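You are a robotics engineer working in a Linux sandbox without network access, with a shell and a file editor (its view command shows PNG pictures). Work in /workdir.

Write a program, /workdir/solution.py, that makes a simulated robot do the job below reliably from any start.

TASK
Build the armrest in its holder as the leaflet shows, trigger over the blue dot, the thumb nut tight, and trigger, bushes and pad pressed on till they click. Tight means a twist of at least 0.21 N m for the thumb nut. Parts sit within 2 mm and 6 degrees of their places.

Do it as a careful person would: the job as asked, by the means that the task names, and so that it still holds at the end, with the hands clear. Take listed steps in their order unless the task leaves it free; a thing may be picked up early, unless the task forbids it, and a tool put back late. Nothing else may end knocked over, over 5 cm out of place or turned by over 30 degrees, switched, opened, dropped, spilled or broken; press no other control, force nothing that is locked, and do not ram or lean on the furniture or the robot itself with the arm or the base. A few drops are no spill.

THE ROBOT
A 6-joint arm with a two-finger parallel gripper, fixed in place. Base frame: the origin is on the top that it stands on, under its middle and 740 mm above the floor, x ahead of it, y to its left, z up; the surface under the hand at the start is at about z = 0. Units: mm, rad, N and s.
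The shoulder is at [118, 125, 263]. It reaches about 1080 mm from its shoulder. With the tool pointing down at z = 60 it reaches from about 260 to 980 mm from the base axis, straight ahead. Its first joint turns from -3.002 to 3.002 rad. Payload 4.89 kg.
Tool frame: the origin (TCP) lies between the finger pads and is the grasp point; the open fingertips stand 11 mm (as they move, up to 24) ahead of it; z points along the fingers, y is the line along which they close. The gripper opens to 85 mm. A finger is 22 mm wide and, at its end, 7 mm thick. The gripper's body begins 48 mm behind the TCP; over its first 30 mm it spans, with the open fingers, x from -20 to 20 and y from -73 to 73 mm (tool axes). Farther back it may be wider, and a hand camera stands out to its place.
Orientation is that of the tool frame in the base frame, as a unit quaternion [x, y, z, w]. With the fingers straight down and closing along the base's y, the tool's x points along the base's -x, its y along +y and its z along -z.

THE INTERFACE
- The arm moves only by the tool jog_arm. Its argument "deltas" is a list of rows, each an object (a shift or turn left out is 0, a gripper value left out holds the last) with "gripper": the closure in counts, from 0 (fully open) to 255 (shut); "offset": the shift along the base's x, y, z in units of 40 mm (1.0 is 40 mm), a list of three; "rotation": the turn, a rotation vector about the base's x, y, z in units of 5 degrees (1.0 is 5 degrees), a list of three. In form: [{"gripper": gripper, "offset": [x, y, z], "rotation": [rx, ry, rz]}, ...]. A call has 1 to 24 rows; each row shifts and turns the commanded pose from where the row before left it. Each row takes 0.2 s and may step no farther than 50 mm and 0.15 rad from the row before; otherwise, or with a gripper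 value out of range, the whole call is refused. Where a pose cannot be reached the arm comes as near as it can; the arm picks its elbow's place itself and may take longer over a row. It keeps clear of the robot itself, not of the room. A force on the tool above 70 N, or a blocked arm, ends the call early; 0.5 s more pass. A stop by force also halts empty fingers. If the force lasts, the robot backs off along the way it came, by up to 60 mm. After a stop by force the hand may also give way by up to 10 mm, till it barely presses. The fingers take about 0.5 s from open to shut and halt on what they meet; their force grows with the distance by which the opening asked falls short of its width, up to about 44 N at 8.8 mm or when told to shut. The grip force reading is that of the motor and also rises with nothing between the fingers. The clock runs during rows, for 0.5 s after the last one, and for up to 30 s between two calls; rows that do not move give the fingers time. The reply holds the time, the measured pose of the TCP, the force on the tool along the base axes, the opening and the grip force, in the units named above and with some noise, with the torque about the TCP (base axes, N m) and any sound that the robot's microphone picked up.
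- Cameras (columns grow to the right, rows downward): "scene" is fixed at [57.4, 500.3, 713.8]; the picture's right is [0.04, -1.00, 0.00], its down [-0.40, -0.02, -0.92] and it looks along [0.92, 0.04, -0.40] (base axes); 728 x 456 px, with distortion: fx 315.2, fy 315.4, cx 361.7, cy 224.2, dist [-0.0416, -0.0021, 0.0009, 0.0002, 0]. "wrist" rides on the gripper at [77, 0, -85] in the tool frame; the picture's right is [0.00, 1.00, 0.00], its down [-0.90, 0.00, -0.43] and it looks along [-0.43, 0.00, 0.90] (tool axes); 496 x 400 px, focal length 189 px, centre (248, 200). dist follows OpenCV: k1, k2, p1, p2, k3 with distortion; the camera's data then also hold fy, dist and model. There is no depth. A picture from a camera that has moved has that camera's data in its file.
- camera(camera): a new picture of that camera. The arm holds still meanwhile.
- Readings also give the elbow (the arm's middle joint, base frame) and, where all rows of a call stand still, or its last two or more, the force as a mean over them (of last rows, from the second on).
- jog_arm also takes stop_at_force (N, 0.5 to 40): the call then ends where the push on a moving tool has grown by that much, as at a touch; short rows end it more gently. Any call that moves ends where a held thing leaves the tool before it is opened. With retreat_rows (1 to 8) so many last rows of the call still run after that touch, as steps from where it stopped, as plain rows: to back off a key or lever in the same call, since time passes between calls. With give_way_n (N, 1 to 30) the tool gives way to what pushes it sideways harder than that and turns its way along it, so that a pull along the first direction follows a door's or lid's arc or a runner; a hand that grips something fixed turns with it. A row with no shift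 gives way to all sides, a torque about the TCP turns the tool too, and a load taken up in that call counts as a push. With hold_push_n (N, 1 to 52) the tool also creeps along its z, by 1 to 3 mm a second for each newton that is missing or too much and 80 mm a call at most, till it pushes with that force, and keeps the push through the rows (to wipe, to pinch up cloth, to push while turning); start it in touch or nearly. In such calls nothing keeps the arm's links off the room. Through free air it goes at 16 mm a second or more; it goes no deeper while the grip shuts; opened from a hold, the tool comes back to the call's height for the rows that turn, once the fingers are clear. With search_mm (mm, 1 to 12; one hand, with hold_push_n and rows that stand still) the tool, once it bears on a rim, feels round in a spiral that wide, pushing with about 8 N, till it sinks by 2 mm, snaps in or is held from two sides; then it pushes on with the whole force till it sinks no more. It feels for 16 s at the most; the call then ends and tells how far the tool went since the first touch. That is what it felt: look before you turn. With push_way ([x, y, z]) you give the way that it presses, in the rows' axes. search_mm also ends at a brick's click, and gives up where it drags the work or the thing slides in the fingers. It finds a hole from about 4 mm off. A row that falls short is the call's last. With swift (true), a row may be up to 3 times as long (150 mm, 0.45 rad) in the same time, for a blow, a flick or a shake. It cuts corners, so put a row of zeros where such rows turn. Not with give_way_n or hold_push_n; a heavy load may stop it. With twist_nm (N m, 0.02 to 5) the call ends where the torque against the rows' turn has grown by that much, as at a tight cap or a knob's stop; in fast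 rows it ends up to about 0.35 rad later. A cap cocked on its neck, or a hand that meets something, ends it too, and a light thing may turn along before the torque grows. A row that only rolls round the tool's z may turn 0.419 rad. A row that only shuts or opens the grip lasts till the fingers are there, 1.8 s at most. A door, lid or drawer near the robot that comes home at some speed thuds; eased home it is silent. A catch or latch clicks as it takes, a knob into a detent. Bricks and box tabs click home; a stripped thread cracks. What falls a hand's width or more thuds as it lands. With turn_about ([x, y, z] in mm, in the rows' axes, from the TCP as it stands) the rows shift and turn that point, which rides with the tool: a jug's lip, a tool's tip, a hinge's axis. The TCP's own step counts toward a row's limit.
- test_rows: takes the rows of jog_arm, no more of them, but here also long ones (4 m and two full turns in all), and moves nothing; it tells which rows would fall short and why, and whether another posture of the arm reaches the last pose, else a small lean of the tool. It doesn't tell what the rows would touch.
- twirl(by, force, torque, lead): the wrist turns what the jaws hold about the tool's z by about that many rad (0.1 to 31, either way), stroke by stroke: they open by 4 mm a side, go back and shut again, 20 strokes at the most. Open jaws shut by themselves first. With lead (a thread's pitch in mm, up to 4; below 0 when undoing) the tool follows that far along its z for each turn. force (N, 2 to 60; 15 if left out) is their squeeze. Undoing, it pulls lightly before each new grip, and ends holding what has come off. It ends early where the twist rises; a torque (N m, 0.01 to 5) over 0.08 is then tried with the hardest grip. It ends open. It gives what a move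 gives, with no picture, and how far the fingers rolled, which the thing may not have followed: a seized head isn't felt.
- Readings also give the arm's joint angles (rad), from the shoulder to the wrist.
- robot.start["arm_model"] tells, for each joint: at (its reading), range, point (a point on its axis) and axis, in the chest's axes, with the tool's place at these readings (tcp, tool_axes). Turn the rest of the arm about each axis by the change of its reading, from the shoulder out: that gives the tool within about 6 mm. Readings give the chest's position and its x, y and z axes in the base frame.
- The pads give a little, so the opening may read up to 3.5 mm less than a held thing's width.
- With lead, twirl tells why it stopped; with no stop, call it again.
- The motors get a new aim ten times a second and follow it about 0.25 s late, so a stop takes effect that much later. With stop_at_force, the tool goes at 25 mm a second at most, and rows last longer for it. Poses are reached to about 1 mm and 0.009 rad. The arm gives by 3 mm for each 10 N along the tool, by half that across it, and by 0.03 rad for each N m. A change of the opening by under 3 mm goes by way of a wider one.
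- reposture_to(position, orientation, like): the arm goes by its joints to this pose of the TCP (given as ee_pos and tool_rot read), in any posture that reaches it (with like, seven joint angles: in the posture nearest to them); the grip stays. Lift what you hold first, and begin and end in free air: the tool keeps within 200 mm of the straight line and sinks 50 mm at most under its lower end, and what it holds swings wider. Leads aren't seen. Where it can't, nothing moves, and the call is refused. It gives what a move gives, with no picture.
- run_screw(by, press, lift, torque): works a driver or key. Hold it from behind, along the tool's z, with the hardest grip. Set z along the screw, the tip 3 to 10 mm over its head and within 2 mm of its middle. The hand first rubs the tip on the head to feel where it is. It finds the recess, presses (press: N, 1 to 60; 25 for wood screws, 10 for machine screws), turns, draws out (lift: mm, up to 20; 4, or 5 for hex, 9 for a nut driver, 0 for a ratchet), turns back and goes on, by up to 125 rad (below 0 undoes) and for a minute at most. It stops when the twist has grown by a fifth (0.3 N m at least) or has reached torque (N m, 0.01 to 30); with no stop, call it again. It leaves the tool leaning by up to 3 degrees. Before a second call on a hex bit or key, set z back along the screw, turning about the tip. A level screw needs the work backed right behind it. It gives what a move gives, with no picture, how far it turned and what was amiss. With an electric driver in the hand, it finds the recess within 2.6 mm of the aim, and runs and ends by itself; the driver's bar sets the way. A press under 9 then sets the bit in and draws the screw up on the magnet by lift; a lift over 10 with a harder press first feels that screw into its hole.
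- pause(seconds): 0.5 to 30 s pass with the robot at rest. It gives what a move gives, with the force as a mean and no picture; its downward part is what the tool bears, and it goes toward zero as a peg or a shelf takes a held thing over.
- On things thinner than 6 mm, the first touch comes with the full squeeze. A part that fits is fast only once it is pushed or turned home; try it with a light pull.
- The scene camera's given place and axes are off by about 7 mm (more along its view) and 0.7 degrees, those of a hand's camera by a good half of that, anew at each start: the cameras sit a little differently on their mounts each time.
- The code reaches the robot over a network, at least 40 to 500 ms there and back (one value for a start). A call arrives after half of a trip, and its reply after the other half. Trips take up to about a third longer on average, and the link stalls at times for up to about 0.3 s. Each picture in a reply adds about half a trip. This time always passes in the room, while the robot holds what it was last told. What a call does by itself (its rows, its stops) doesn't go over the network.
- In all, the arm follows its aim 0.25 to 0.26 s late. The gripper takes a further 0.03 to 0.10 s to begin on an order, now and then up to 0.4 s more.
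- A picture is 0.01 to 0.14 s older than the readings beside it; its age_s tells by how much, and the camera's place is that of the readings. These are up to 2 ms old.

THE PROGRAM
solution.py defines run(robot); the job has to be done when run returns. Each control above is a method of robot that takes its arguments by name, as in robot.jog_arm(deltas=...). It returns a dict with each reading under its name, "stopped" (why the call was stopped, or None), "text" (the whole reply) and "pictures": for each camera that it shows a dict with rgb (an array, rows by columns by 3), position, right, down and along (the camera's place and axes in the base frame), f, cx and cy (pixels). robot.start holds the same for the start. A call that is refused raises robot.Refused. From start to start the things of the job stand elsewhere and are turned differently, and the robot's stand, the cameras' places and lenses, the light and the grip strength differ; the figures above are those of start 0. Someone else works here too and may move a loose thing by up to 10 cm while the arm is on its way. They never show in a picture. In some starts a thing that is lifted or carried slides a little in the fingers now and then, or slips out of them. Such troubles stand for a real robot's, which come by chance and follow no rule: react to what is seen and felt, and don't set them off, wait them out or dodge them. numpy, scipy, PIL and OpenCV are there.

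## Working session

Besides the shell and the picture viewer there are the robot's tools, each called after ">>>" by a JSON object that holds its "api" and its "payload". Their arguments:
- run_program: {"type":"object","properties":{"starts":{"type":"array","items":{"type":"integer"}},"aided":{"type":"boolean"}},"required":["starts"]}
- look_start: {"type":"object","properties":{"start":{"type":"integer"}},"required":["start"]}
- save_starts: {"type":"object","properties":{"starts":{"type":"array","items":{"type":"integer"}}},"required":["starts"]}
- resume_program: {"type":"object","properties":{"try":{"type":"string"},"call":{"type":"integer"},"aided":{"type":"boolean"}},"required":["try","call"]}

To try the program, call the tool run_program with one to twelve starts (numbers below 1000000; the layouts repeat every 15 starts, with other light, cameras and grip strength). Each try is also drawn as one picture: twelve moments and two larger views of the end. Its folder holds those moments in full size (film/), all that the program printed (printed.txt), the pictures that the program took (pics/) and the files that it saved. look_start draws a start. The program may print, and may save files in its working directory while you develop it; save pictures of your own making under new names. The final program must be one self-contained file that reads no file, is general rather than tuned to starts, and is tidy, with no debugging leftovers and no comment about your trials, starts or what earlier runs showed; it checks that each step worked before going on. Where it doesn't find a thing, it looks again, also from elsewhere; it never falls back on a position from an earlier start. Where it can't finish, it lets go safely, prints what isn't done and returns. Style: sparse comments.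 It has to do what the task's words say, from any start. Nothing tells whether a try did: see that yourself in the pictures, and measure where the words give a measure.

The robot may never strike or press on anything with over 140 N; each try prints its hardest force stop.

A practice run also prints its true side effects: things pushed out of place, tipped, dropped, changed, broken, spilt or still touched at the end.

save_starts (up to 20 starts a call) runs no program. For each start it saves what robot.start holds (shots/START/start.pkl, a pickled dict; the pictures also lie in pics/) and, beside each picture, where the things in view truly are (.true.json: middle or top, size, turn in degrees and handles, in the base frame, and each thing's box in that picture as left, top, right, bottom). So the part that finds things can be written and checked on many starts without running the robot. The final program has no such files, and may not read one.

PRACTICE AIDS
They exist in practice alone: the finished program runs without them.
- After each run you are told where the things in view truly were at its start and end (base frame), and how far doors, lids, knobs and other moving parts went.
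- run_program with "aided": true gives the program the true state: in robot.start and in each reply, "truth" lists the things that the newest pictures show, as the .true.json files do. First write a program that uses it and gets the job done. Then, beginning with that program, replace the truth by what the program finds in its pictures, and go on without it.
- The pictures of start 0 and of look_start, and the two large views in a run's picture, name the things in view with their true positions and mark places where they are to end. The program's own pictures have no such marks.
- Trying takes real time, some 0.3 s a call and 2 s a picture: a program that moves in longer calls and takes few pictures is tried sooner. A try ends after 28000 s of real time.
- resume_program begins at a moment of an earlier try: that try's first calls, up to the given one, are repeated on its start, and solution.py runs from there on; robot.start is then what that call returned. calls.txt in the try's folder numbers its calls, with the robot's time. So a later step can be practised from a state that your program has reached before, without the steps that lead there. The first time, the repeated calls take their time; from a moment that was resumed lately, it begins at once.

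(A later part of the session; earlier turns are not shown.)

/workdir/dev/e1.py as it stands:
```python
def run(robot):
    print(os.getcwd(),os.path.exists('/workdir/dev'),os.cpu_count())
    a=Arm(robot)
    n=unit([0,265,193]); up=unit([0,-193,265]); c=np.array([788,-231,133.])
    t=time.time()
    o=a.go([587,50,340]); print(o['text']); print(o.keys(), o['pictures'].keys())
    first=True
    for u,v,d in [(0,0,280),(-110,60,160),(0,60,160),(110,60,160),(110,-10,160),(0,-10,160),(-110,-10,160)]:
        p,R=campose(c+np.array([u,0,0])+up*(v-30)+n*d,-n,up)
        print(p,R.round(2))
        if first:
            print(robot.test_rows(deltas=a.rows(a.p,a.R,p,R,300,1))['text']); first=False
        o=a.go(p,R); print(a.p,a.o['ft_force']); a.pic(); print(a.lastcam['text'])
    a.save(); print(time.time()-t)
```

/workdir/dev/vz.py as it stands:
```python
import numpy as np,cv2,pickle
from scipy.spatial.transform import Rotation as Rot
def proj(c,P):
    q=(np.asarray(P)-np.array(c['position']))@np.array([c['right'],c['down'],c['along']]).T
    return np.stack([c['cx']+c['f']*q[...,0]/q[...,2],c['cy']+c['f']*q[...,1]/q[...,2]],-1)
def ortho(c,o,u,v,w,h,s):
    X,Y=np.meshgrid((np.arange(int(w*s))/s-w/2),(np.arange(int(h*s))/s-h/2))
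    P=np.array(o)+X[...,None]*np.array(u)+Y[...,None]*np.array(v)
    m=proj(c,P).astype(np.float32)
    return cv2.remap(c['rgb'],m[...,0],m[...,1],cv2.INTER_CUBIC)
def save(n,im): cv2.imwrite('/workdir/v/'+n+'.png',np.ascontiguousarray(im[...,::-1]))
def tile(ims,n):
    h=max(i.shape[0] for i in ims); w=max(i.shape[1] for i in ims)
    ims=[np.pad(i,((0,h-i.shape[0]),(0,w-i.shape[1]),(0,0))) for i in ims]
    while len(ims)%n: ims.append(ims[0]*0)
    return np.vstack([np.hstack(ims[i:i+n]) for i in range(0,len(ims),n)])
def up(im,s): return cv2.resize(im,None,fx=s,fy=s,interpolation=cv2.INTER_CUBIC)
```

View /workdir/v/a.png

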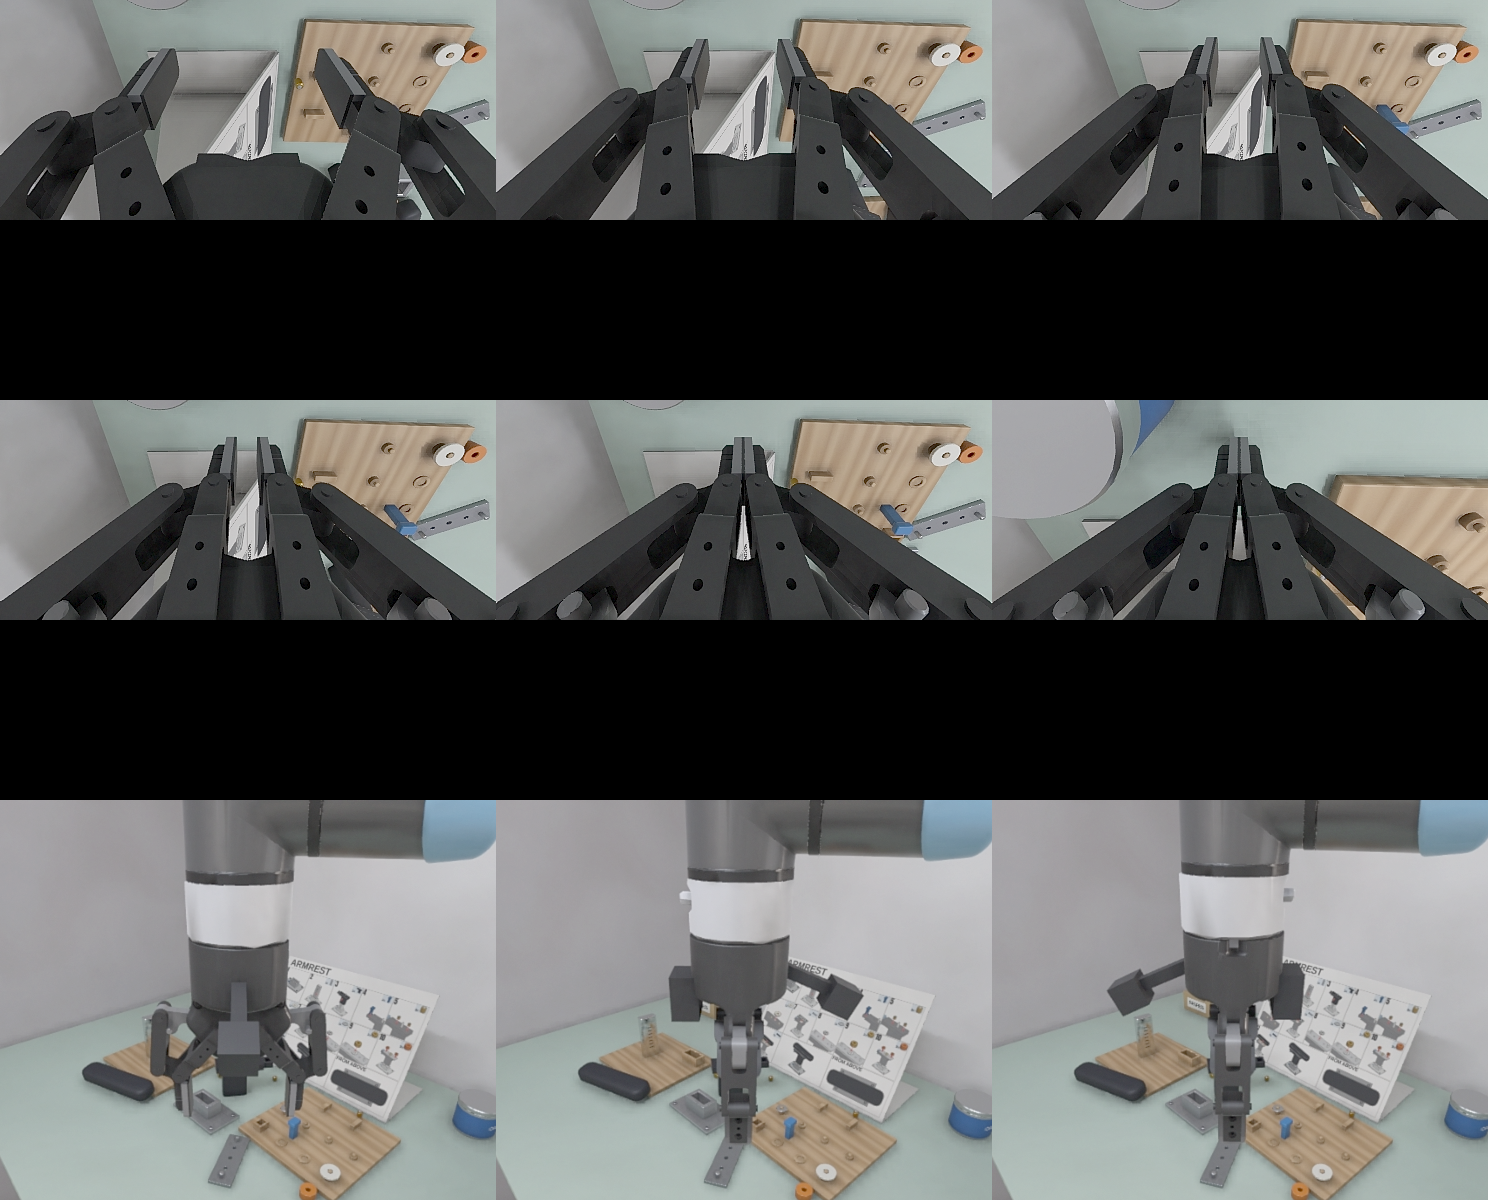

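```bash
cd /workdir; mkdir -p src
cat > src/a_geometry.py <<'E'
"""Builds the armrest in its holder, from parts that lie about on the table.

The hand camera finds each part by its colour and fits a model of it to the edges in several
pictures. Grips and paths are planned against those models, and each part is felt into its place.
Units are mm, rad and N. A pose is a 4 x 4 matrix.
"""
import itertools

import cv2
import numpy as np
from scipy import ndimage
from scipy.spatial import ConvexHull
from scipy.spatial.transform import Rotation

cv2.setNumThreads(1)
X, Y, Z = np.eye(3)
DEG = np.pi / 180


# ---------------------------------------------------------------- geometry

def norm(v):
    return np.linalg.norm(v, axis=-1)


def unit(v):
    v = np.asarray(v, float)
    return v / (norm(v)[..., None] + 1e-12)


def turn(vector):
    return cv2.Rodrigues(np.asarray(vector, float).reshape(3, 1))[0]


def turn_of(R):
    return Rotation.from_matrix(R).as_rotvec()


def turn_between(a, b):
    axis = np.cross(a, b)
    if norm(axis) < 1e-9:
        axis = 1e-9 * unit(np.cross(a, [0.3, 0.5, 0.8]))
    return turn(unit(axis * 1e9) * np.arctan2(norm(axis), np.dot(a, b)))


def angle_between(a, b):
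    return np.arccos(np.clip(np.sum(unit(a) * unit(b), -1), -1, 1))


def pose(p=(0, 0, 0), R=None):
    T = np.eye(4)
    T[:3, 3] = p
    if R is not None:
        T[:3, :3] = R
    return T


def inverse(T):
    return pose(-T[:3, 3] @ T[:3, :3], T[:3, :3].T)


def apply(T, points):
    return np.asarray(points, float) @ T[:3, :3].T + T[:3, 3]


def shifted(T, offset):
    return pose(T[:3, 3] + offset, T[:3, :3])


def turned(T, vector, centre):
    R = turn(vector)
    return pose(centre + R @ (T[:3, 3] - centre), R @ T[:3, :3])


def circle(radius, x=0.0, y=0.0, count=24):
    a = np.arange(count) * 2 * np.pi / count
    return np.stack([x + radius * np.cos(a), y + radius * np.sin(a)], 1)


def rectangle(length, width, x=0.0, y=0.0, radius=0.0):
    steps = np.linspace(0, np.pi / 2, 4 if radius < 10 else 6) if radius else [0.0]
    return np.array([[x + sx * (length / 2 - radius) + radius * np.cos(a + k * np.pi / 2),
                      y + sy * (width / 2 - radius) + radius * np.sin(a + k * np.pi / 2)]
                     for k, (sx, sy) in enumerate([(1, 1), (-1, 1), (-1, -1), (1, -1)]) for a in steps])


def at_height(outline, z):
    return np.column_stack([outline, np.full(len(outline), float(z))])


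class Solid:
    """A convex body."""

    def __init__(self, corners, colour=None):
        self.corners = np.asarray(corners, float)
        self.colour = colour
        self.hull = ConvexHull(self.corners)
        equations = self.hull.equations
        self.planes = equations[np.unique(np.round(equations, 4) + 0.0, axis=0, return_index=True)[1]]
        self.middle = (self.corners.min(0) + self.corners.max(0)) / 2
        self.radius = norm(self.corners - self.middle).max()

    def edges(self):
        normals, found = self.hull.equations[:, :3], {}
        for i, (triangle, others) in enumerate(zip(self.hull.simplices, self.hull.neighbors)):
            for k, j in enumerate(others):
                if i < j and normals[i] @ normals[j] < 0.99999:
                    found[tuple(sorted(np.delete(triangle, k)))] = normals[i], normals[j]
        return [(self.corners[a], self.corners[b], *found[a, b]) for a, b in sorted(found)]

    def distance(self, points):
        return (points @ self.planes[:, :3].T + self.planes[:, 3]).max(-1)

    def hides(self, points, eye):
        """Whether the body stands between the eye and each point."""
        start = points @ self.planes[:, :3].T + self.planes[:, 3] + 0.15
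        rate = (eye - points) @ self.planes[:, :3].T
        t = -start / np.where(np.abs(rate) < 1e-9, 1e-9, rate)
        enter = np.where(rate <= -1e-9, t, 0).max(1)
        leave = np.where(rate > -1e-9, t, 1).min(1)
        return leave > np.maximum(enter, 0) + 1e-4


def prism(outline, bottom, top, colour=None):
    return Solid(np.vstack([at_height(outline, bottom), at_height(outline, top)]), colour)


def loft(levels, colour=None):
    return Solid(np.vstack([at_height(outline, z) for outline, z in levels]), colour)


def mark(outline, z, up=1):
    """A closed line on a level face, such as the rim of a hole."""
    return at_height(outline, z), Z * up


class Shape:
    """Convex bodies and marks, with points along all edges that may show in a picture."""

    def __init__(self, solids, marks=(), spacing=3.0):
        self.solids = solids
        self.corners = np.vstack([s.corners for s in solids])
        self.low, self.high = self.corners.min(0), self.corners.max(0)
        self.middle = (self.low + self.high) / 2
        self.radius = norm(self.corners - self.middle).max()
        edges = [edge for s in solids for edge in s.edges()]
        for line, normal in marks:
            ends = zip(line, np.roll(line, -1, 0)) if len(line) > 2 else [line]
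            edges += [(a, b, normal, normal) for a, b in ends]
        rows = []
        for a, b, n1, n2 in edges:
            count = max(1, int(round(norm(b - a) / spacing)))
            weight = min(1.0, norm(b - a) / count / spacing)
            rows += [[*(a + (b - a) * (i + 0.5) / count), *unit(b - a), *n1, *n2, weight] for i in range(count)]
        rows = np.array(rows)
        p, n1, n2 = rows[:, :3], rows[:, 6:9], rows[:, 9:12]
        square = np.abs(np.sum(n1 * n2, 1)) < 0.1
        seam = square & ~self.contains(p + 0.1 * (n1 + n2)) & (
            self.contains(p + 0.1 * (n1 - n2)) | self.contains(p + 0.1 * (n2 - n1)))
        self.keep = ~seam
        rows = rows[self.keep]
        self.points, self.tangents, self.n1, self.n2 = (rows[:, i:i + 3] for i in (0, 3, 6, 9))
        self.weights = rows[:, 12]
        cosine = np.sum(self.n1 * self.n2, 1)
        self.sharp = (cosine < 0.8) | (cosine > 0.99999)

    def distance(self, points):
        return np.min([s.distance(points) for s in self.solids], 0)

    def contains(self, points):
        return self.distance(points) < 0

    def hides(self, points, eye):
        hidden = np.zeros(len(points), bool)
        rays = points - eye
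        for s in self.solids:
            t = np.clip(rays @ (s.middle - eye) / np.sum(rays * rays, 1), 0, 1)
            near = ~hidden & (norm(eye + t[:, None] * rays - s.middle) < s.radius)
            if near.any():
                hidden[near] = s.hides(points[near], eye)
        return hidden

    def visible_edges(self, eye):
        """Indices of the edge points that the eye sees, and whether each is on an outline."""
        rays = eye - self.points
        front1, front2 = np.sum(rays * self.n1, 1) > 0, np.sum(rays * self.n2, 1) > 0
        index = np.flatnonzero((front1 != front2) | (self.sharp & front1))
        index = index[~self.hides(self.points[index], eye)]
        return index, (front1 != front2)[index]
E
cat > dev/mdl.py <<'E'
# parametrised models for dimension fitting
import sys; sys.path.insert(0,'/workdir/dev')
exec(open('/workdir/src/a_geometry.py').read())
from vz import save,tile,up
import pickle
def holder(L=140,W=90,t=8,sl=64,sw=39,H=40,il=50,iw=25,ch=1.5,sx=58,sy=33,sr=5.5,sh=3,dx=47,dr=9):
    return Shape([prism(rectangle(L,W),0,t),prism(rectangle(sl,sw,radius=1.5),t,H)]+[prism(circle(sr,a*sx,b*sy,16),t,t+sh) for a in(-1,1) for b in(-1,1)],
       [mark(circle(dr,dx),t),mark(rectangle(il,iw),H)],4)
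def sleeve(bl=56,bw=31,bh=68,x0=-44,x1=70,W=44,H=86,hx=28,hr=6.3,sr=4,sh=112,wx=93,ww=28,wz0=68,wz1=84,wc=81.5,wl=13,wi=17,br=4):
    a,b=wc-wl/2,wc+wl/2
    bar=lambda x0,x1,y0,y1:prism(rectangle(x1-x0,y1-y0,(x0+x1)/2,(y0+y1)/2),wz0,wz1)
    return Shape([prism(rectangle(bl,bw,radius=br),0,bh),prism(rectangle(x1-x0,W,(x0+x1)/2),bh,H),prism(circle(sr,count=16),H,sh),
      bar(x1,a,-ww/2,ww/2),bar(b,wx,-ww/2,ww/2),bar(a,b,-ww/2,-wi/2),bar(a,b,wi/2,ww/2)],[mark(circle(hr,s*hx),H) for s in(-1,1)],3)
def plate(L=130,W=44,t=6,px=52,pr=4,ph=18,hx=28,hr=4,cr=4.5):
    return Shape([prism(rectangle(L,W),0,t)]+[prism(circle(pr,s*px,count=16),t,ph) for s in(-1,1)],[mark(circle(hr,s*hx,count=16),t) for s in(-1,1)]+[mark(circle(cr,count=16),t)],3)
def trigger(hl=18,hw=24,H=43,hz=35,sl=12,sw=16,r=2.5):
    return Shape([prism(rectangle(sl,sw),0,hz),prism(rectangle(hl,hw,radius=r),hz,H)],[],2)
def disc(r=14,h=12,hr=4):
    return Shape([prism(circle(r,count=32),0,h)],[mark(circle(hr,count=16),h)],2)
def plunger(r=6,h=12,ch=1,H=15,br=3.5):
    return Shape([loft([(circle(r),0),(circle(r),h)]),loft([(circle(br,count=12),h),(circle(br*.7,count=12),h+(H-h)*.65),(circle(.8,count=12),H)])],[],1.5)
def column(L=46,W=21,H=120,r=3,ch=1.5,n0=30,dn=10,nl=14):
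    return Shape([loft([(rectangle(L,W,radius=r),0),(rectangle(L,W,radius=r),H-ch),(rectangle(L-2*ch,W-2*ch,radius=r-ch),H)])],[],3)
def pad(L=220,W=56,H=29,r=24,z0=6,z1=22,i0=4,i1=5):
    return Shape([loft([(rectangle(L-2*i0,W-2*i0,radius=r-i0),0),(rectangle(L,W,radius=r),z0),(rectangle(L,W,radius=r),z1),(rectangle(L-2*i1,W-2*i1,radius=r-i1),H)])],[],4)
def board(L=250,W=230,t=12):
    return Shape([prism(rectangle(L,W),0,t)],[],8)
class V:
    def __init__(s,d):
        s.rgb=d['rgb']; s.f=d['f']; s.c=np.array([d['cx']-.5,d['cy']-.5]); s.G=pose(d['position'],Rotation.from_matrix(np.array([d['right'],d['down'],d['along']]).T).as_matrix())
        s.im=cv2.GaussianBlur(s.rgb.astype(np.float32),(0,0),0.6); s.d=d
        m=np.zeros(s.rgb.shape[:2],np.uint8)
        cv2.fillPoly(m,[np.array([[0,285],[115,280],[160,226],[192,226],[188,275],[170,318],[326,318],[308,275],[304,226],[336,226],[381,280],[496,285],[496,400],[0,400]])],1); s.mask=m
    def cam(s,D): return s.G@D
    def proj(s,D,P):
        q=apply(inverse(s.G@D),P); return s.c+s.f*q[...,:2]/np.maximum(q[...,2:],1)
def measure(v,D,sh,T,rng,others=()):
    C=v.cam(D); eye=apply(inverse(T),C[:3,3]); idx,sil=sh.visible_edges(eye)
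    P=apply(T,sh.points[idx]); ok=apply(inverse(C),P)[:,2]>40
    for s2,T2 in others: ok&=~s2.hides(apply(inverse(T2),P),apply(inverse(T2),C[:3,3]))
    u=v.proj(D,P); t=v.proj(D,P+sh.tangents[idx]@T[:3,:3].T*.5)-u; l=norm(t); t=unit(t); n=t[:,::-1]*[1,-1]
    ok&=(u>6).all(1)&(u<[490,394]).all(1); ui=np.clip(u,0,[495,399]).astype(int); ok&=v.mask[ui[:,1],ui[:,0]]==0
    idx,u,n,t,l=idx[ok],u[ok],n[ok],t[ok],l[ok]
    if len(idx)<5: return None
    s=np.arange(-rng-1,rng+1.01,.5)
    pr=0
    for k in(-.7,.7):
        q=(u[:,None]+s[:,None]*n[:,None]+k*t[:,None]).astype(np.float32); pr=pr+cv2.remap(v.im,q[...,0],q[...,1],cv2.INTER_CUBIC)/2
    g=norm(pr[:,2:]-pr[:,:-2]); s=s[1:-1]; lv=np.sqrt(pr.mean((1,2))+10)[:,None]
    pk=(g[:,1:-1]>=g[:,2:])&(g[:,1:-1]>g[:,:-2]); sc=np.where(pk,np.minimum(g[:,1:-1]/lv,2.5)*np.exp(-.5*(s[1:-1]/(.6*rng))**2),0)
    j=sc.argmax(1)+1; r=np.arange(len(j)); a,b,c=g[r,j-1],g[r,j],g[r,j+1]
    off=s[j]+.25*(a-c)/np.minimum(a-2*b+c,-1e-6); w=np.clip(b/lv[:,0]/1.5-.15,0,1)*(sc.max(1)>0)*sh.weights[idx]
    return idx,u+np.clip(off,-rng,rng)[:,None]*n,n,w
def draw(v,D,objs,z=3,box=None):
    im=up(v.rgb,z)
    for sh,T in objs:
        idx,_=sh.visible_edges(apply(inverse(T),v.cam(D)[:3,3])); P=apply(T,sh.points[idx]); P=P[apply(inverse(v.cam(D)),P)[:,2]>30]
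        for u in (v.proj(D,P)+.5)*z-.5:
            if abs(u).max()<5000: cv2.circle(im,(int(round(u[0])),int(round(u[1]))),0,(255,0,255),2)
    if box is not None:
        c=(v.proj(D,box[0])*z).astype(int); r=box[1]; im=np.pad(im,((r,r),(r,r),(0,0))); c=np.clip(c,0,[496*z,400*z]); im=im[c[1]:c[1]+2*r,c[0]:c[0]+2*r]
    return im
import inspect
def bundle(views,objs,D,rngs,calib=True,fitdims=True,focal=False,dist=330):
    # objs: dict(fn,par,T,free,dof)
    for rng in rngs:
        cols=6+1; 
        for o in objs:
            o['sh']=o['fn'](**o['par']); o['c0']=cols; o['fr']=o['free'] if fitdims else []; cols+=6+len(o['fr'])
        H=np.zeros((cols,cols)); g=np.zeros(cols); tot=[]
        for o in objs:
            sh,T=o['sh'],o['T']; dP=[]
            for k in o['fr']:
                for e in (1e-3,-1e-3):
                    s2=o['fn'](**{**o['par'],k:o['par'][k]+e})
                    if len(s2.points)==len(sh.points): break
                d=(s2.points-sh.points)/e; d[norm(d)>5]=0; dP.append(d)
            res=[]
            for v in views:
                if norm(v.G[:3,3]-apply(T,sh.middle))>dist: continue
                m=measure(v,D,sh,T,rng,[(p['sh'],p['T']) for p in objs if p is not o])
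                if m is None: continue
                idx,tg,n,w=m; P=apply(T,sh.points[idx]); C=v.cam(D); q=apply(inverse(C),P); u=v.proj(D,P)
                r=((tg-u)*n).sum(1); jq=np.column_stack([n,-(n*q[:,:2]).sum(1)/q[:,2]])*v.f/q[:,2:]; jw=jq@C[:3,:3].T
                J=np.column_stack([-jq,-np.cross(q,jq),(n*q[:,:2]).sum(1)/q[:,2],jw,np.cross(P-T[:3,3],jw)]+[(jw*(d[idx]@T[:3,:3].T)).sum(1) for d in dP])
                w=w/(1+(r/(.25*rng))**2); ii=np.r_[0:7,o['c0']:o['c0']+6+len(dP)]
                H[np.ix_(ii,ii)]+=J.T@(J*w[:,None]); g[ii]+=J.T@(r*w); res.append(r[w>.1])
            o['rms']=np.median(np.abs(np.concatenate(res))) if res else -1
            c=o['c0']; 
            if o.get('flat'): H[c+3,c+3]+=1e12; H[c+4,c+4]+=1e12; H[c+2,c+2]+=1e8 if o['flat']==1 else 0
            H[c+5,c+5]+=100
        if not calib: H[:6,:6]+=np.eye(6)*1e14
        if not focal: H[6,6]+=1e12
        x=np.linalg.solve(H+np.eye(cols)*.05,g); D=D@pose(x[:3],turn(x[3:6]))
        for v in views: v.f+=x[6]
        for o in objs:
            c=o['c0']; o['T']=shifted(turned(o['T'],x[c+3:c+6],o['T'][:3,3]),x[c:c+3])
            for i,k in enumerate(o['fr']): o['par'][k]+=np.clip(x[c+6+i],-2,2)
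    return D
def obj(fn,p,yaw,free='',flat=1,**par):
    d={k:float(v.default) for k,v in inspect.signature(fn).parameters.items()}; d.update(par)
    return dict(fn=fn,par=d,T=pose(p,turn(Z*yaw*DEG)),free=free.split(),flat=flat)
def report(objs,D):
    np.set_printoptions(precision=2,suppress=True)
    print('D',D[:3,3],turn_of(D[:3,:3])/DEG)
    for o in objs: print(o['fn'].__name__,o['T'][:3,3],turn_of(o['T'][:3,:3])/DEG,'res %.2f'%o['rms'],', '.join('%s=%.2f'%(k,o['par'][k]) for k in o['free']))
E
cat > dev/f1.py <<'E'
from mdl import *
S=pickle.load(open('/workdir/runs/005_start7/shots.pkl','rb')); views=[V(s) for s in S]
c,s=np.cos(156*DEG),np.sin(156*DEG)
objs=[obj(plate,[428,-398,0],108,'px pr hx hr cr t'),obj(disc,[594,-312,0],0,'r hr'),obj(disc,[418,-256,0],0,'r hr',r=15,h=16),obj(trigger,[398,-197,0],15,'hl hw hz sl sw'),obj(board,[260,-340,0],180,'t'),obj(board,[809,-265,0],-177,'t',W=220)]
D=bundle(views,objs,np.eye(4),[10,8,6,5,4,3,2.5],fitdims=False); report(objs,D)
D=bundle(views,objs,D,[3,2,2]); report(objs,D)
pickle.dump((objs,D),open('/workdir/dev/f1.pkl','wb'))
from vz import ortho
def cd(v):
    C=v.cam(D); return dict(position=C[:3,3],right=C[:3,0],down=C[:3,1],along=C[:3,2],f=v.f,cx=v.c[0],cy=v.c[1],rgb=v.rgb)
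ims=[ortho(cd(views[0]),[525,-245,8],X,-Y,180,180,3),ortho(cd([v for v in views if v.d['tg']==1][0]),[703,-420,86],X,-Y,180,180,3)]
for im in ims:
    for k in range(0,540,60): im[k,::4]=255; im[::4,k]=255
save('a',tile(ims,2))
E
cd dev; time python3 f1.py
```

```text
D [-2.09 -0.1  -4.67] [-0.05  0.01  0.09]
plate [ 428.88 -398.08    0.  ] [  0.    -0.   108.05] res 0.42 px=52.00, pr=4.00, hx=28.00, hr=4.00, cr=4.50, t=6.00
disc [ 594.52 -312.08   -0.  ] [-0.    0.    4.21] res 0.36 r=14.00, hr=4.00
disc [ 418.53 -256.06   -0.  ] [-0.   -0.    0.66] res 0.37 r=15.00, hr=4.00
trigger [ 398.55 -197.13   -0.  ] [-0.   -0.   14.88] res 0.45 hl=18.00, hw=24.00, hz=35.00, sl=12.00, sw=16.00
board [ 260.11 -340.15   -0.  ] [  -0.      0.   -179.89] res 0.55 t=12.00
board [ 809.68 -265.58   -0.  ] [  -0.     -0.   -176.81] res 0.58 t=12.00
D [-2.03  0.15 -4.83] [-0.01 -0.01  0.08]
plate [ 428.82 -397.89    0.  ] [  0.    -0.   108.05] res 0.19 px=50.72, pr=3.81, hx=28.03, hr=3.93, cr=4.56, t=6.90
disc [ 594.49 -312.09   -0.  ] [-0.    0.    4.41] res 0.31 r=13.94, hr=4.62
disc [ 418.52 -256.07   -0.  ] [-0.   -0.   -2.93] res 0.30 r=14.79, hr=4.38
trigger [ 398.57 -197.22   -0.  ] [-0.   -0.   15.03] res 0.30 hl=17.72, hw=23.46, hz=35.16, sl=11.54, sw=15.39
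board [ 260.04 -340.11   -0.  ] [  -0.      0.   -179.85] res 0.36 t=11.23
board [ 809.78 -265.67   -0.  ] [  -0.     -0.   -176.81] res 0.36 t=11.18
real	0m3.822s
user	0m3.571s
sys	0m0.324s
```

View /workdir/v/a.png

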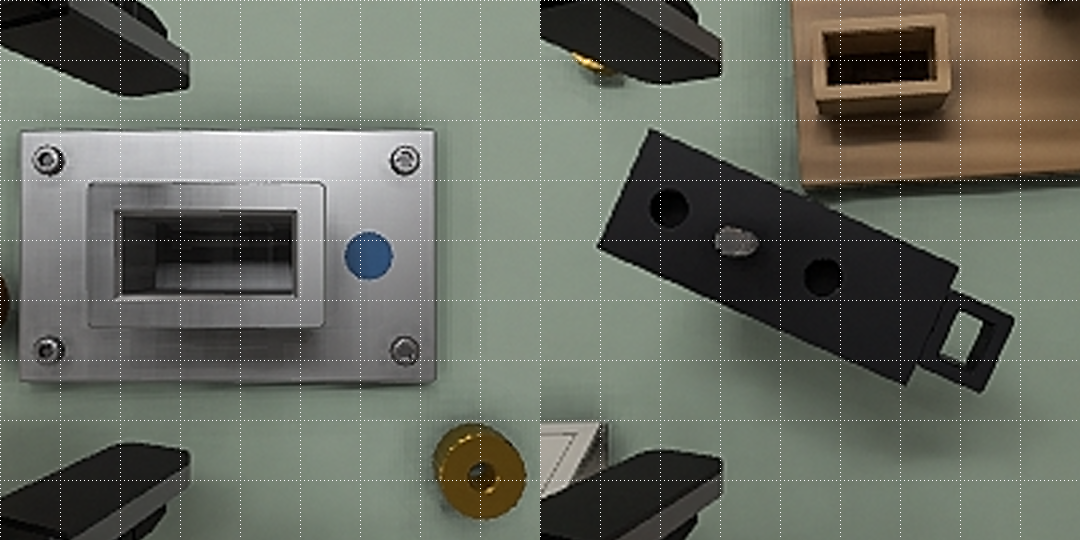

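```bash
cd /workdir/dev; cat > f2.py <<'E'
from mdl import *
S=pickle.load(open('/workdir/runs/005_start7/shots.pkl','rb')); views=[V(s) for s in S]
objs,D=pickle.load(open('/workdir/dev/f1.pkl','rb'))
objs[0]['free']+=['L','W','ph']; objs[1]['free']+=['h']; objs[2]['free']+=['h']; objs[3]['free']+=['H']
objs+=[obj(holder,[511,-250,0],0,'L W t sl sw H il iw sx sy sr sh dx dr',L=138,W=84,sx=59.5,sy=32,sr=5,dx=46.5,dr=8,sl=64,sw=39,H=38),
 obj(sleeve,[679,-411,0],-24,'bl bw bh x0 x1 W H hx hr sr sh wx ww wz0 wz1 wc wl wi',x0=-42,x1=70,wx=94,wc=82),
 obj(column,[819,-277,12],-148,'L W H',flat=1),obj(plunger,[530,-364,0],0,'r h br'),obj(disc,[350,-335,24],0,'r h hr',r=12,h=2.5,hr=4.5),obj(pad,[818,-118,8],46,'r z0 z1 i0 i1',flat=0)]
objs[-1]['T']=turned(objs[-1]['T'],np.array([-np.sin(46*DEG),np.cos(46*DEG),0])*5*DEG,objs[-1]['T'][:3,3])
D=bundle(views,objs,D,[8,6,4],fitdims=False,calib=False)
D=bundle(views,objs,D,[5,4,4,3,3,2,2,2,2]); report(objs,D)
pickle.dump((objs,D),open('/workdir/dev/f2.pkl','wb'))
ims=[]
for k,tg,js,z in((6,0,(2,4,7),2.4),(7,1,(2,4,6),2.6),(11,4,(0,2,4),1.3)):
    vs=[v for v in views if v.d['tg']==tg]; o=objs[k]
    ims+=[draw(vs[j],D,[(o['sh'],o['T'])],z,(apply(o['T'],o['sh'].middle),250)) for j in js]
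save('a',(255*(tile(ims,3)/255)**.7).astype('uint8'))
E
time python3 f2.py
```

```text
D [-2.   -0.02 -4.59] [-0.02 -0.02  0.09]
plate [ 428.82 -397.84    0.  ] [  0.    -0.   108.05] res 0.16 px=49.99, pr=3.92, hx=28.02, hr=3.93, cr=4.57, t=6.69, L=129.90, W=43.95, ph=17.20
disc [ 594.53 -312.09   -0.  ] [-0.   -0.    4.49] res 0.25 r=14.03, hr=4.65, h=11.40
disc [ 418.53 -256.1    -0.  ] [-0.   -0.   -7.42] res 0.25 r=14.80, hr=4.41, h=15.50
trigger [ 398.63 -197.19   -0.  ] [-0.   -0.   15.03] res 0.25 hl=17.74, hw=23.49, hz=34.94, sl=11.53, sw=15.37, H=42.15
board [ 260.07 -340.09   -0.  ] [   0.      0.   -179.84] res 0.35 t=10.87
board [ 809.83 -265.72   -0.  ] [  -0.    -0.  -176.8] res 0.34 t=10.88
holder [ 510.57 -247.57    0.  ] [ 0.   -0.    0.06] res 0.43 L=138.48, W=80.81, t=7.11, sl=63.73, sw=36.90, H=39.75, il=49.46, iw=24.10, sx=60.10, sy=32.39, sr=4.16, sh=3.92, dx=46.93, dr=7.48
sleeve [ 681.51 -410.86    0.  ] [  0.    -0.   -24.04] res 0.23 bl=57.33, bw=33.40, bh=71.26, x0=-44.62, x1=68.04, W=43.62, H=86.72, hx=27.91, hr=6.24, sr=3.93, sh=110.83, wx=92.13, ww=27.90, wz0=71.66, wz1=86.27, wc=80.14, wl=12.82, wi=16.68
column [ 819.27 -277.01   12.  ] [   0.      0.   -148.27] res 0.27 L=45.30, W=20.67, H=119.96
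plunger [ 530.46 -364.62    0.  ] [-0.   -0.    1.38] res 0.31 r=5.83, h=11.88, br=3.26
disc [ 350.77 -335.03   24.  ] [-0.   -0.    3.08] res 0.29 r=11.63, h=2.24, hr=4.93
pad [ 818.72 -120.63    6.37] [-8.42  0.77 46.58] res 0.30 r=20.94, z0=3.29, z1=22.39, i0=3.12, i1=2.83Traceback (most recent call last):
  File "/workdir/dev/f2.py", line 15, in <module>
    ims+=[draw(vs[j],D,[(o['sh'],o['T'])],z,(apply(o['T'],o['sh'].middle),250)) for j in js]
          ~~~~^^^^^^^^^^^^^^^^^^^^^^^^^^^^^^^^^^^^^^^^^^^^^^^^^^^^^^^^^^^^^^^^^
  File "/workdir/dev/mdl.py", line 61, in draw
    c=(v.proj(D,box[0])*z).astype(int); r=box[1]; im=np.pad(im,((r,r),(r,r),(0,0))); c=np.clip(c,0,[496*z,400*z]); im=im[c[1]:c[1]+2*r,c[0]:c[0]+2*r]
                                                                                                                      ~~^^^^^^^^^^^^^^^^^^^^^^^^^^^^^
TypeError: slice indices must be integers or None or have an __index__ method

real	0m18.561s
user	0m18.468s
sys	0m0.276s
```

View /workdir/v/a.png

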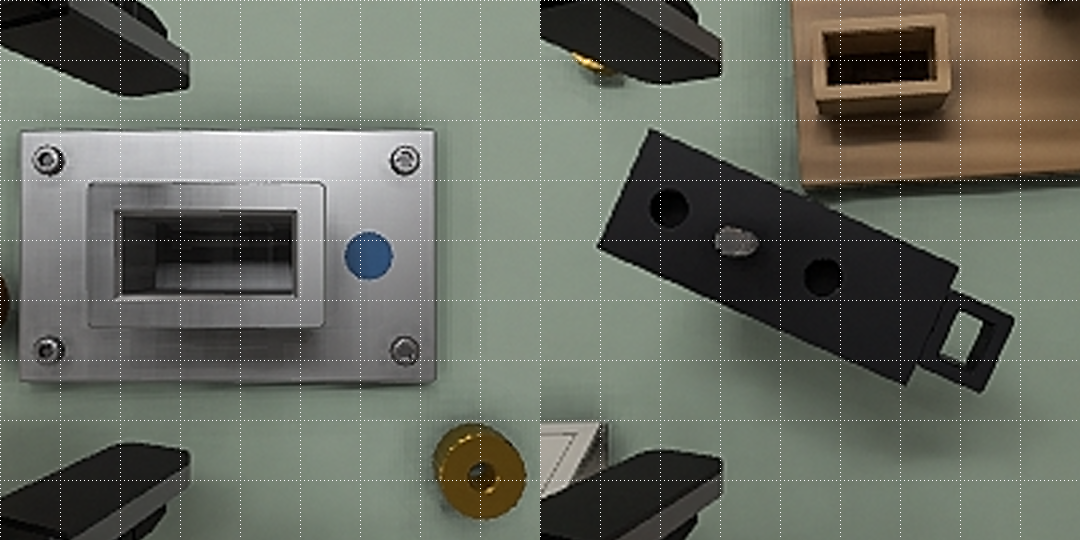

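```bash
cd /workdir/dev; sed -i 's/c=np.clip(c,0,\[496\*z,400\*z\]); im/c=np.clip(c,0,[496*z,400*z]).astype(int); im/' mdl.py; cat > f3.py <<'E'
from mdl import *
S=pickle.load(open('/workdir/runs/005_start7/shots.pkl','rb')); views=[V(s) for s in S]
objs,D=pickle.load(open('/workdir/dev/f2.pkl','rb'))
objs[6]['par'].update(L=140,W=84,t=8,sx=60,sy=32,sr=5,sh=2.5,sl=65,sw=39,H=40); objs[6]['T'][:3,3]=[510.3,-249,0]
for o in objs:
    if o['flat']: o['flat']=2
D=bundle(views,objs,D,[4,3],fitdims=False,calib=False)
D=bundle(views,objs,D,[3,2,2,2,2,2],focal=True); report(objs,D); print(views[0].f)
pickle.dump((objs,D),open('/workdir/dev/f3.pkl','wb'))
ims=[]
for k,tg,js,z in((6,0,(2,4,7),2.4),(7,1,(2,4,6),2.6),(11,4,(0,2,4),1.3)):
    vs=[v for v in views if v.d['tg']==tg]; o=objs[k]
    ims+=[draw(vs[j],D,[(o['sh'],o['T'])],z,(apply(o['T'],o['sh'].middle),250)) for j in js]
save('a',(255*(tile(ims,3)/255)**.7).astype('uint8'))
E
time python3 f3.py
```

```text
D [-2.    0.26 -5.  ] [-0.01 -0.02  0.08]
plate [ 428.81 -397.84    0.39] [  0.    -0.   108.05] res 0.16 px=49.99, pr=3.92, hx=28.02, hr=3.93, cr=4.56, t=6.73, L=129.89, W=43.95, ph=17.23
disc [ 594.47 -312.1     0.87] [-0.   -0.    4.72] res 0.21 r=14.10, hr=4.59, h=10.89
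disc [ 418.48 -256.08    0.57] [-0.   -0.   -6.04] res 0.23 r=14.82, hr=4.44, h=15.35
trigger [ 398.56 -197.2     1.1 ] [-0.   -0.   15.04] res 0.21 hl=17.69, hw=23.49, hz=34.26, sl=11.60, sw=15.48, H=41.49
board [ 260.11 -340.12    0.83] [   0.      0.   -179.84] res 0.33 t=10.51
board [ 809.6  -265.68    1.39] [  -0.     -0.   -176.76] res 0.24 t=9.89
holder [ 510.58 -247.94    0.59] [ 0.   -0.   -0.09] res 0.36 L=139.20, W=83.74, t=7.31, sl=63.99, sw=40.07, H=39.67, il=49.46, iw=23.46, sx=60.30, sy=32.44, sr=4.53, sh=2.94, dx=46.92, dr=7.03
sleeve [ 681.54 -410.92   -0.2 ] [  0.    -0.   -24.03] res 0.21 bl=57.30, bw=33.21, bh=71.86, x0=-44.73, x1=67.78, W=43.61, H=87.33, hx=27.95, hr=6.26, sr=3.94, sh=111.22, wx=92.04, ww=27.85, wz0=72.24, wz1=86.91, wc=80.04, wl=12.83, wi=16.68
column [ 819.2  -276.97   13.45] [   0.      0.   -148.26] res 0.23 L=45.30, W=20.72, H=118.94
plunger [ 530.42 -364.62    1.13] [-0.   -0.    3.28] res 0.22 r=5.91, h=11.13, br=3.27
disc [ 350.73 -334.99   25.59] [ 0.   -0.    2.79] res 0.31 r=11.67, h=1.05, hr=4.94
pad [ 818.72 -120.7     6.65] [-8.59  0.69 46.58] res 0.26 r=20.82, z0=3.34, z1=22.28, i0=3.14, i1=2.66
189.3510099674406
real	0m14.603s
user	0m14.300s
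sys	0m0.492s
```

View /workdir/v/a.png

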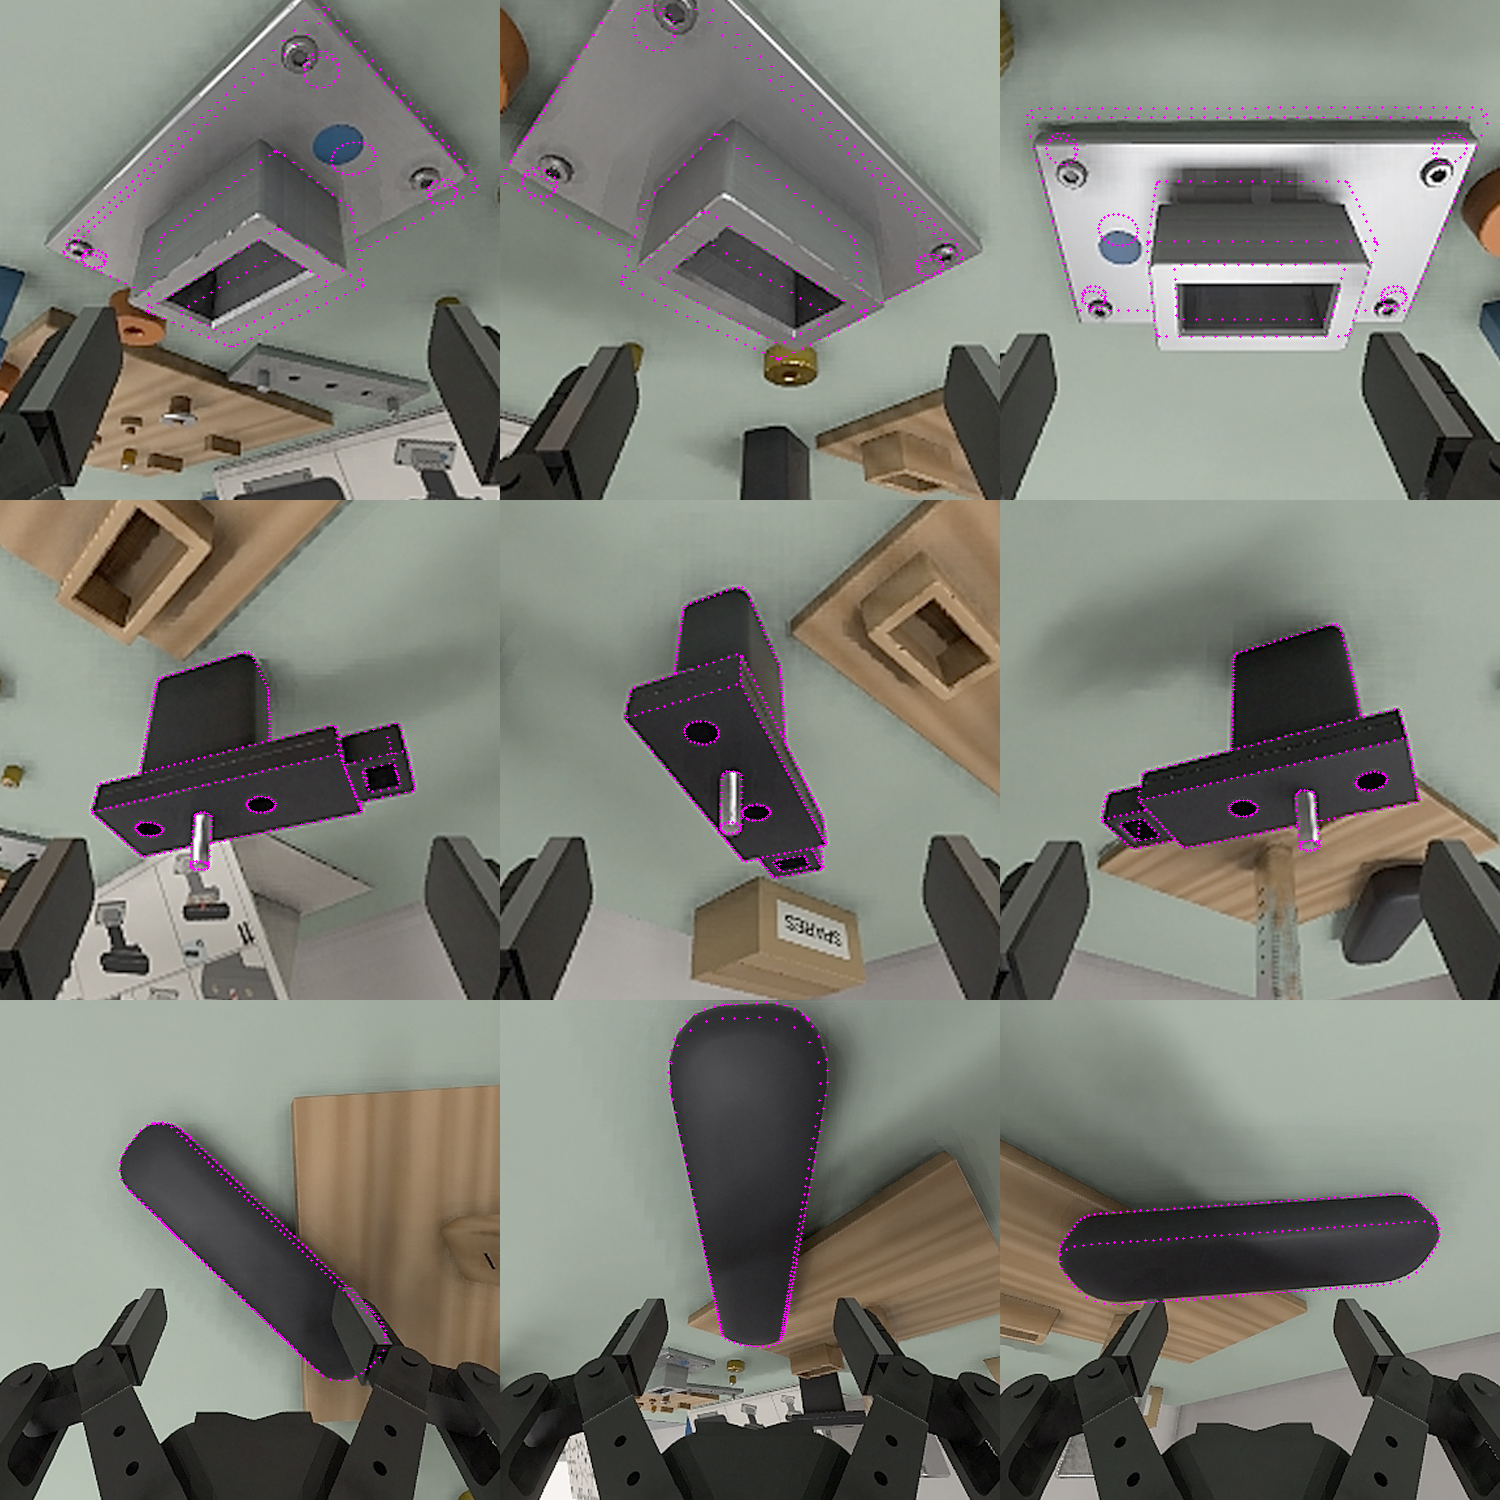

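```bash
cd /workdir/dev; cat > f4.py <<'E'
from mdl import *
from vz import ortho
S=pickle.load(open('/workdir/runs/005_start7/shots.pkl','rb')); views=[V(s) for s in S]
objs,D=pickle.load(open('/workdir/dev/f3.pkl','rb'))
h=objs[6]; h['par'].update(L=140,W=84,t=8,sx=60,sy=32,sr=5,sh=2.5,sl=65,sw=39,H=40,dr=8,iw=24.5); h['T'][:3,3]=[510.3,-240,0]; h['flat']=1
bundle(views,[h],D,[4,3],fitdims=False,calib=False); bundle(views,[h],D,[3,2,2,2,1.5,1.5],calib=False); report([h],D)
def cd(v):
    C=v.cam(D); return dict(position=C[:3,3],right=C[:3,0],down=C[:3,1],along=C[:3,2],f=v.f,cx=v.c[0],cy=v.c[1],rgb=v.rgb)
vs=[v for v in views if v.d['tg']==7]
T=objs[4]['T']; T2=objs[5]['T']
ims=[ortho(cd(vs[0]),apply(T,[0,0,11]),T[:3,0],-T[:3,1],280,260,2.5),ortho(cd(vs[1]),apply(T,[0,0,11]),T[:3,0],-T[:3,1],280,260,2.5),ortho(cd(vs[3]),apply(T,[0,0,11]),T[:3,0],-T[:3,1],280,260,2.5),ortho(cd([v for v in views if v.d['tg']==3][0]),apply(T2,[0,0,36]),T2[:3,0],-T2[:3,1],280,260,2.5)]
for im in ims:
    for k in range(0,700,50): im[::4,k]=255
    for k in range(25,650,50): im[k,::4]=255
save('a',tile(ims,2))
E
time python3 f4.py
```

```text
D [-2.    0.26 -5.  ] [-0.01 -0.02  0.08]
holder [ 510.55 -240.08    0.  ] [-0.   -0.    0.01] res 0.28 L=139.12, W=83.75, t=8.14, sl=64.26, sw=39.25, H=40.26, il=49.49, iw=24.44, sx=59.07, sy=31.55, sr=4.88, sh=2.32, dx=47.00, dr=8.06
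real	0m3.189s
user	0m2.995s
sys	0m0.380s
```

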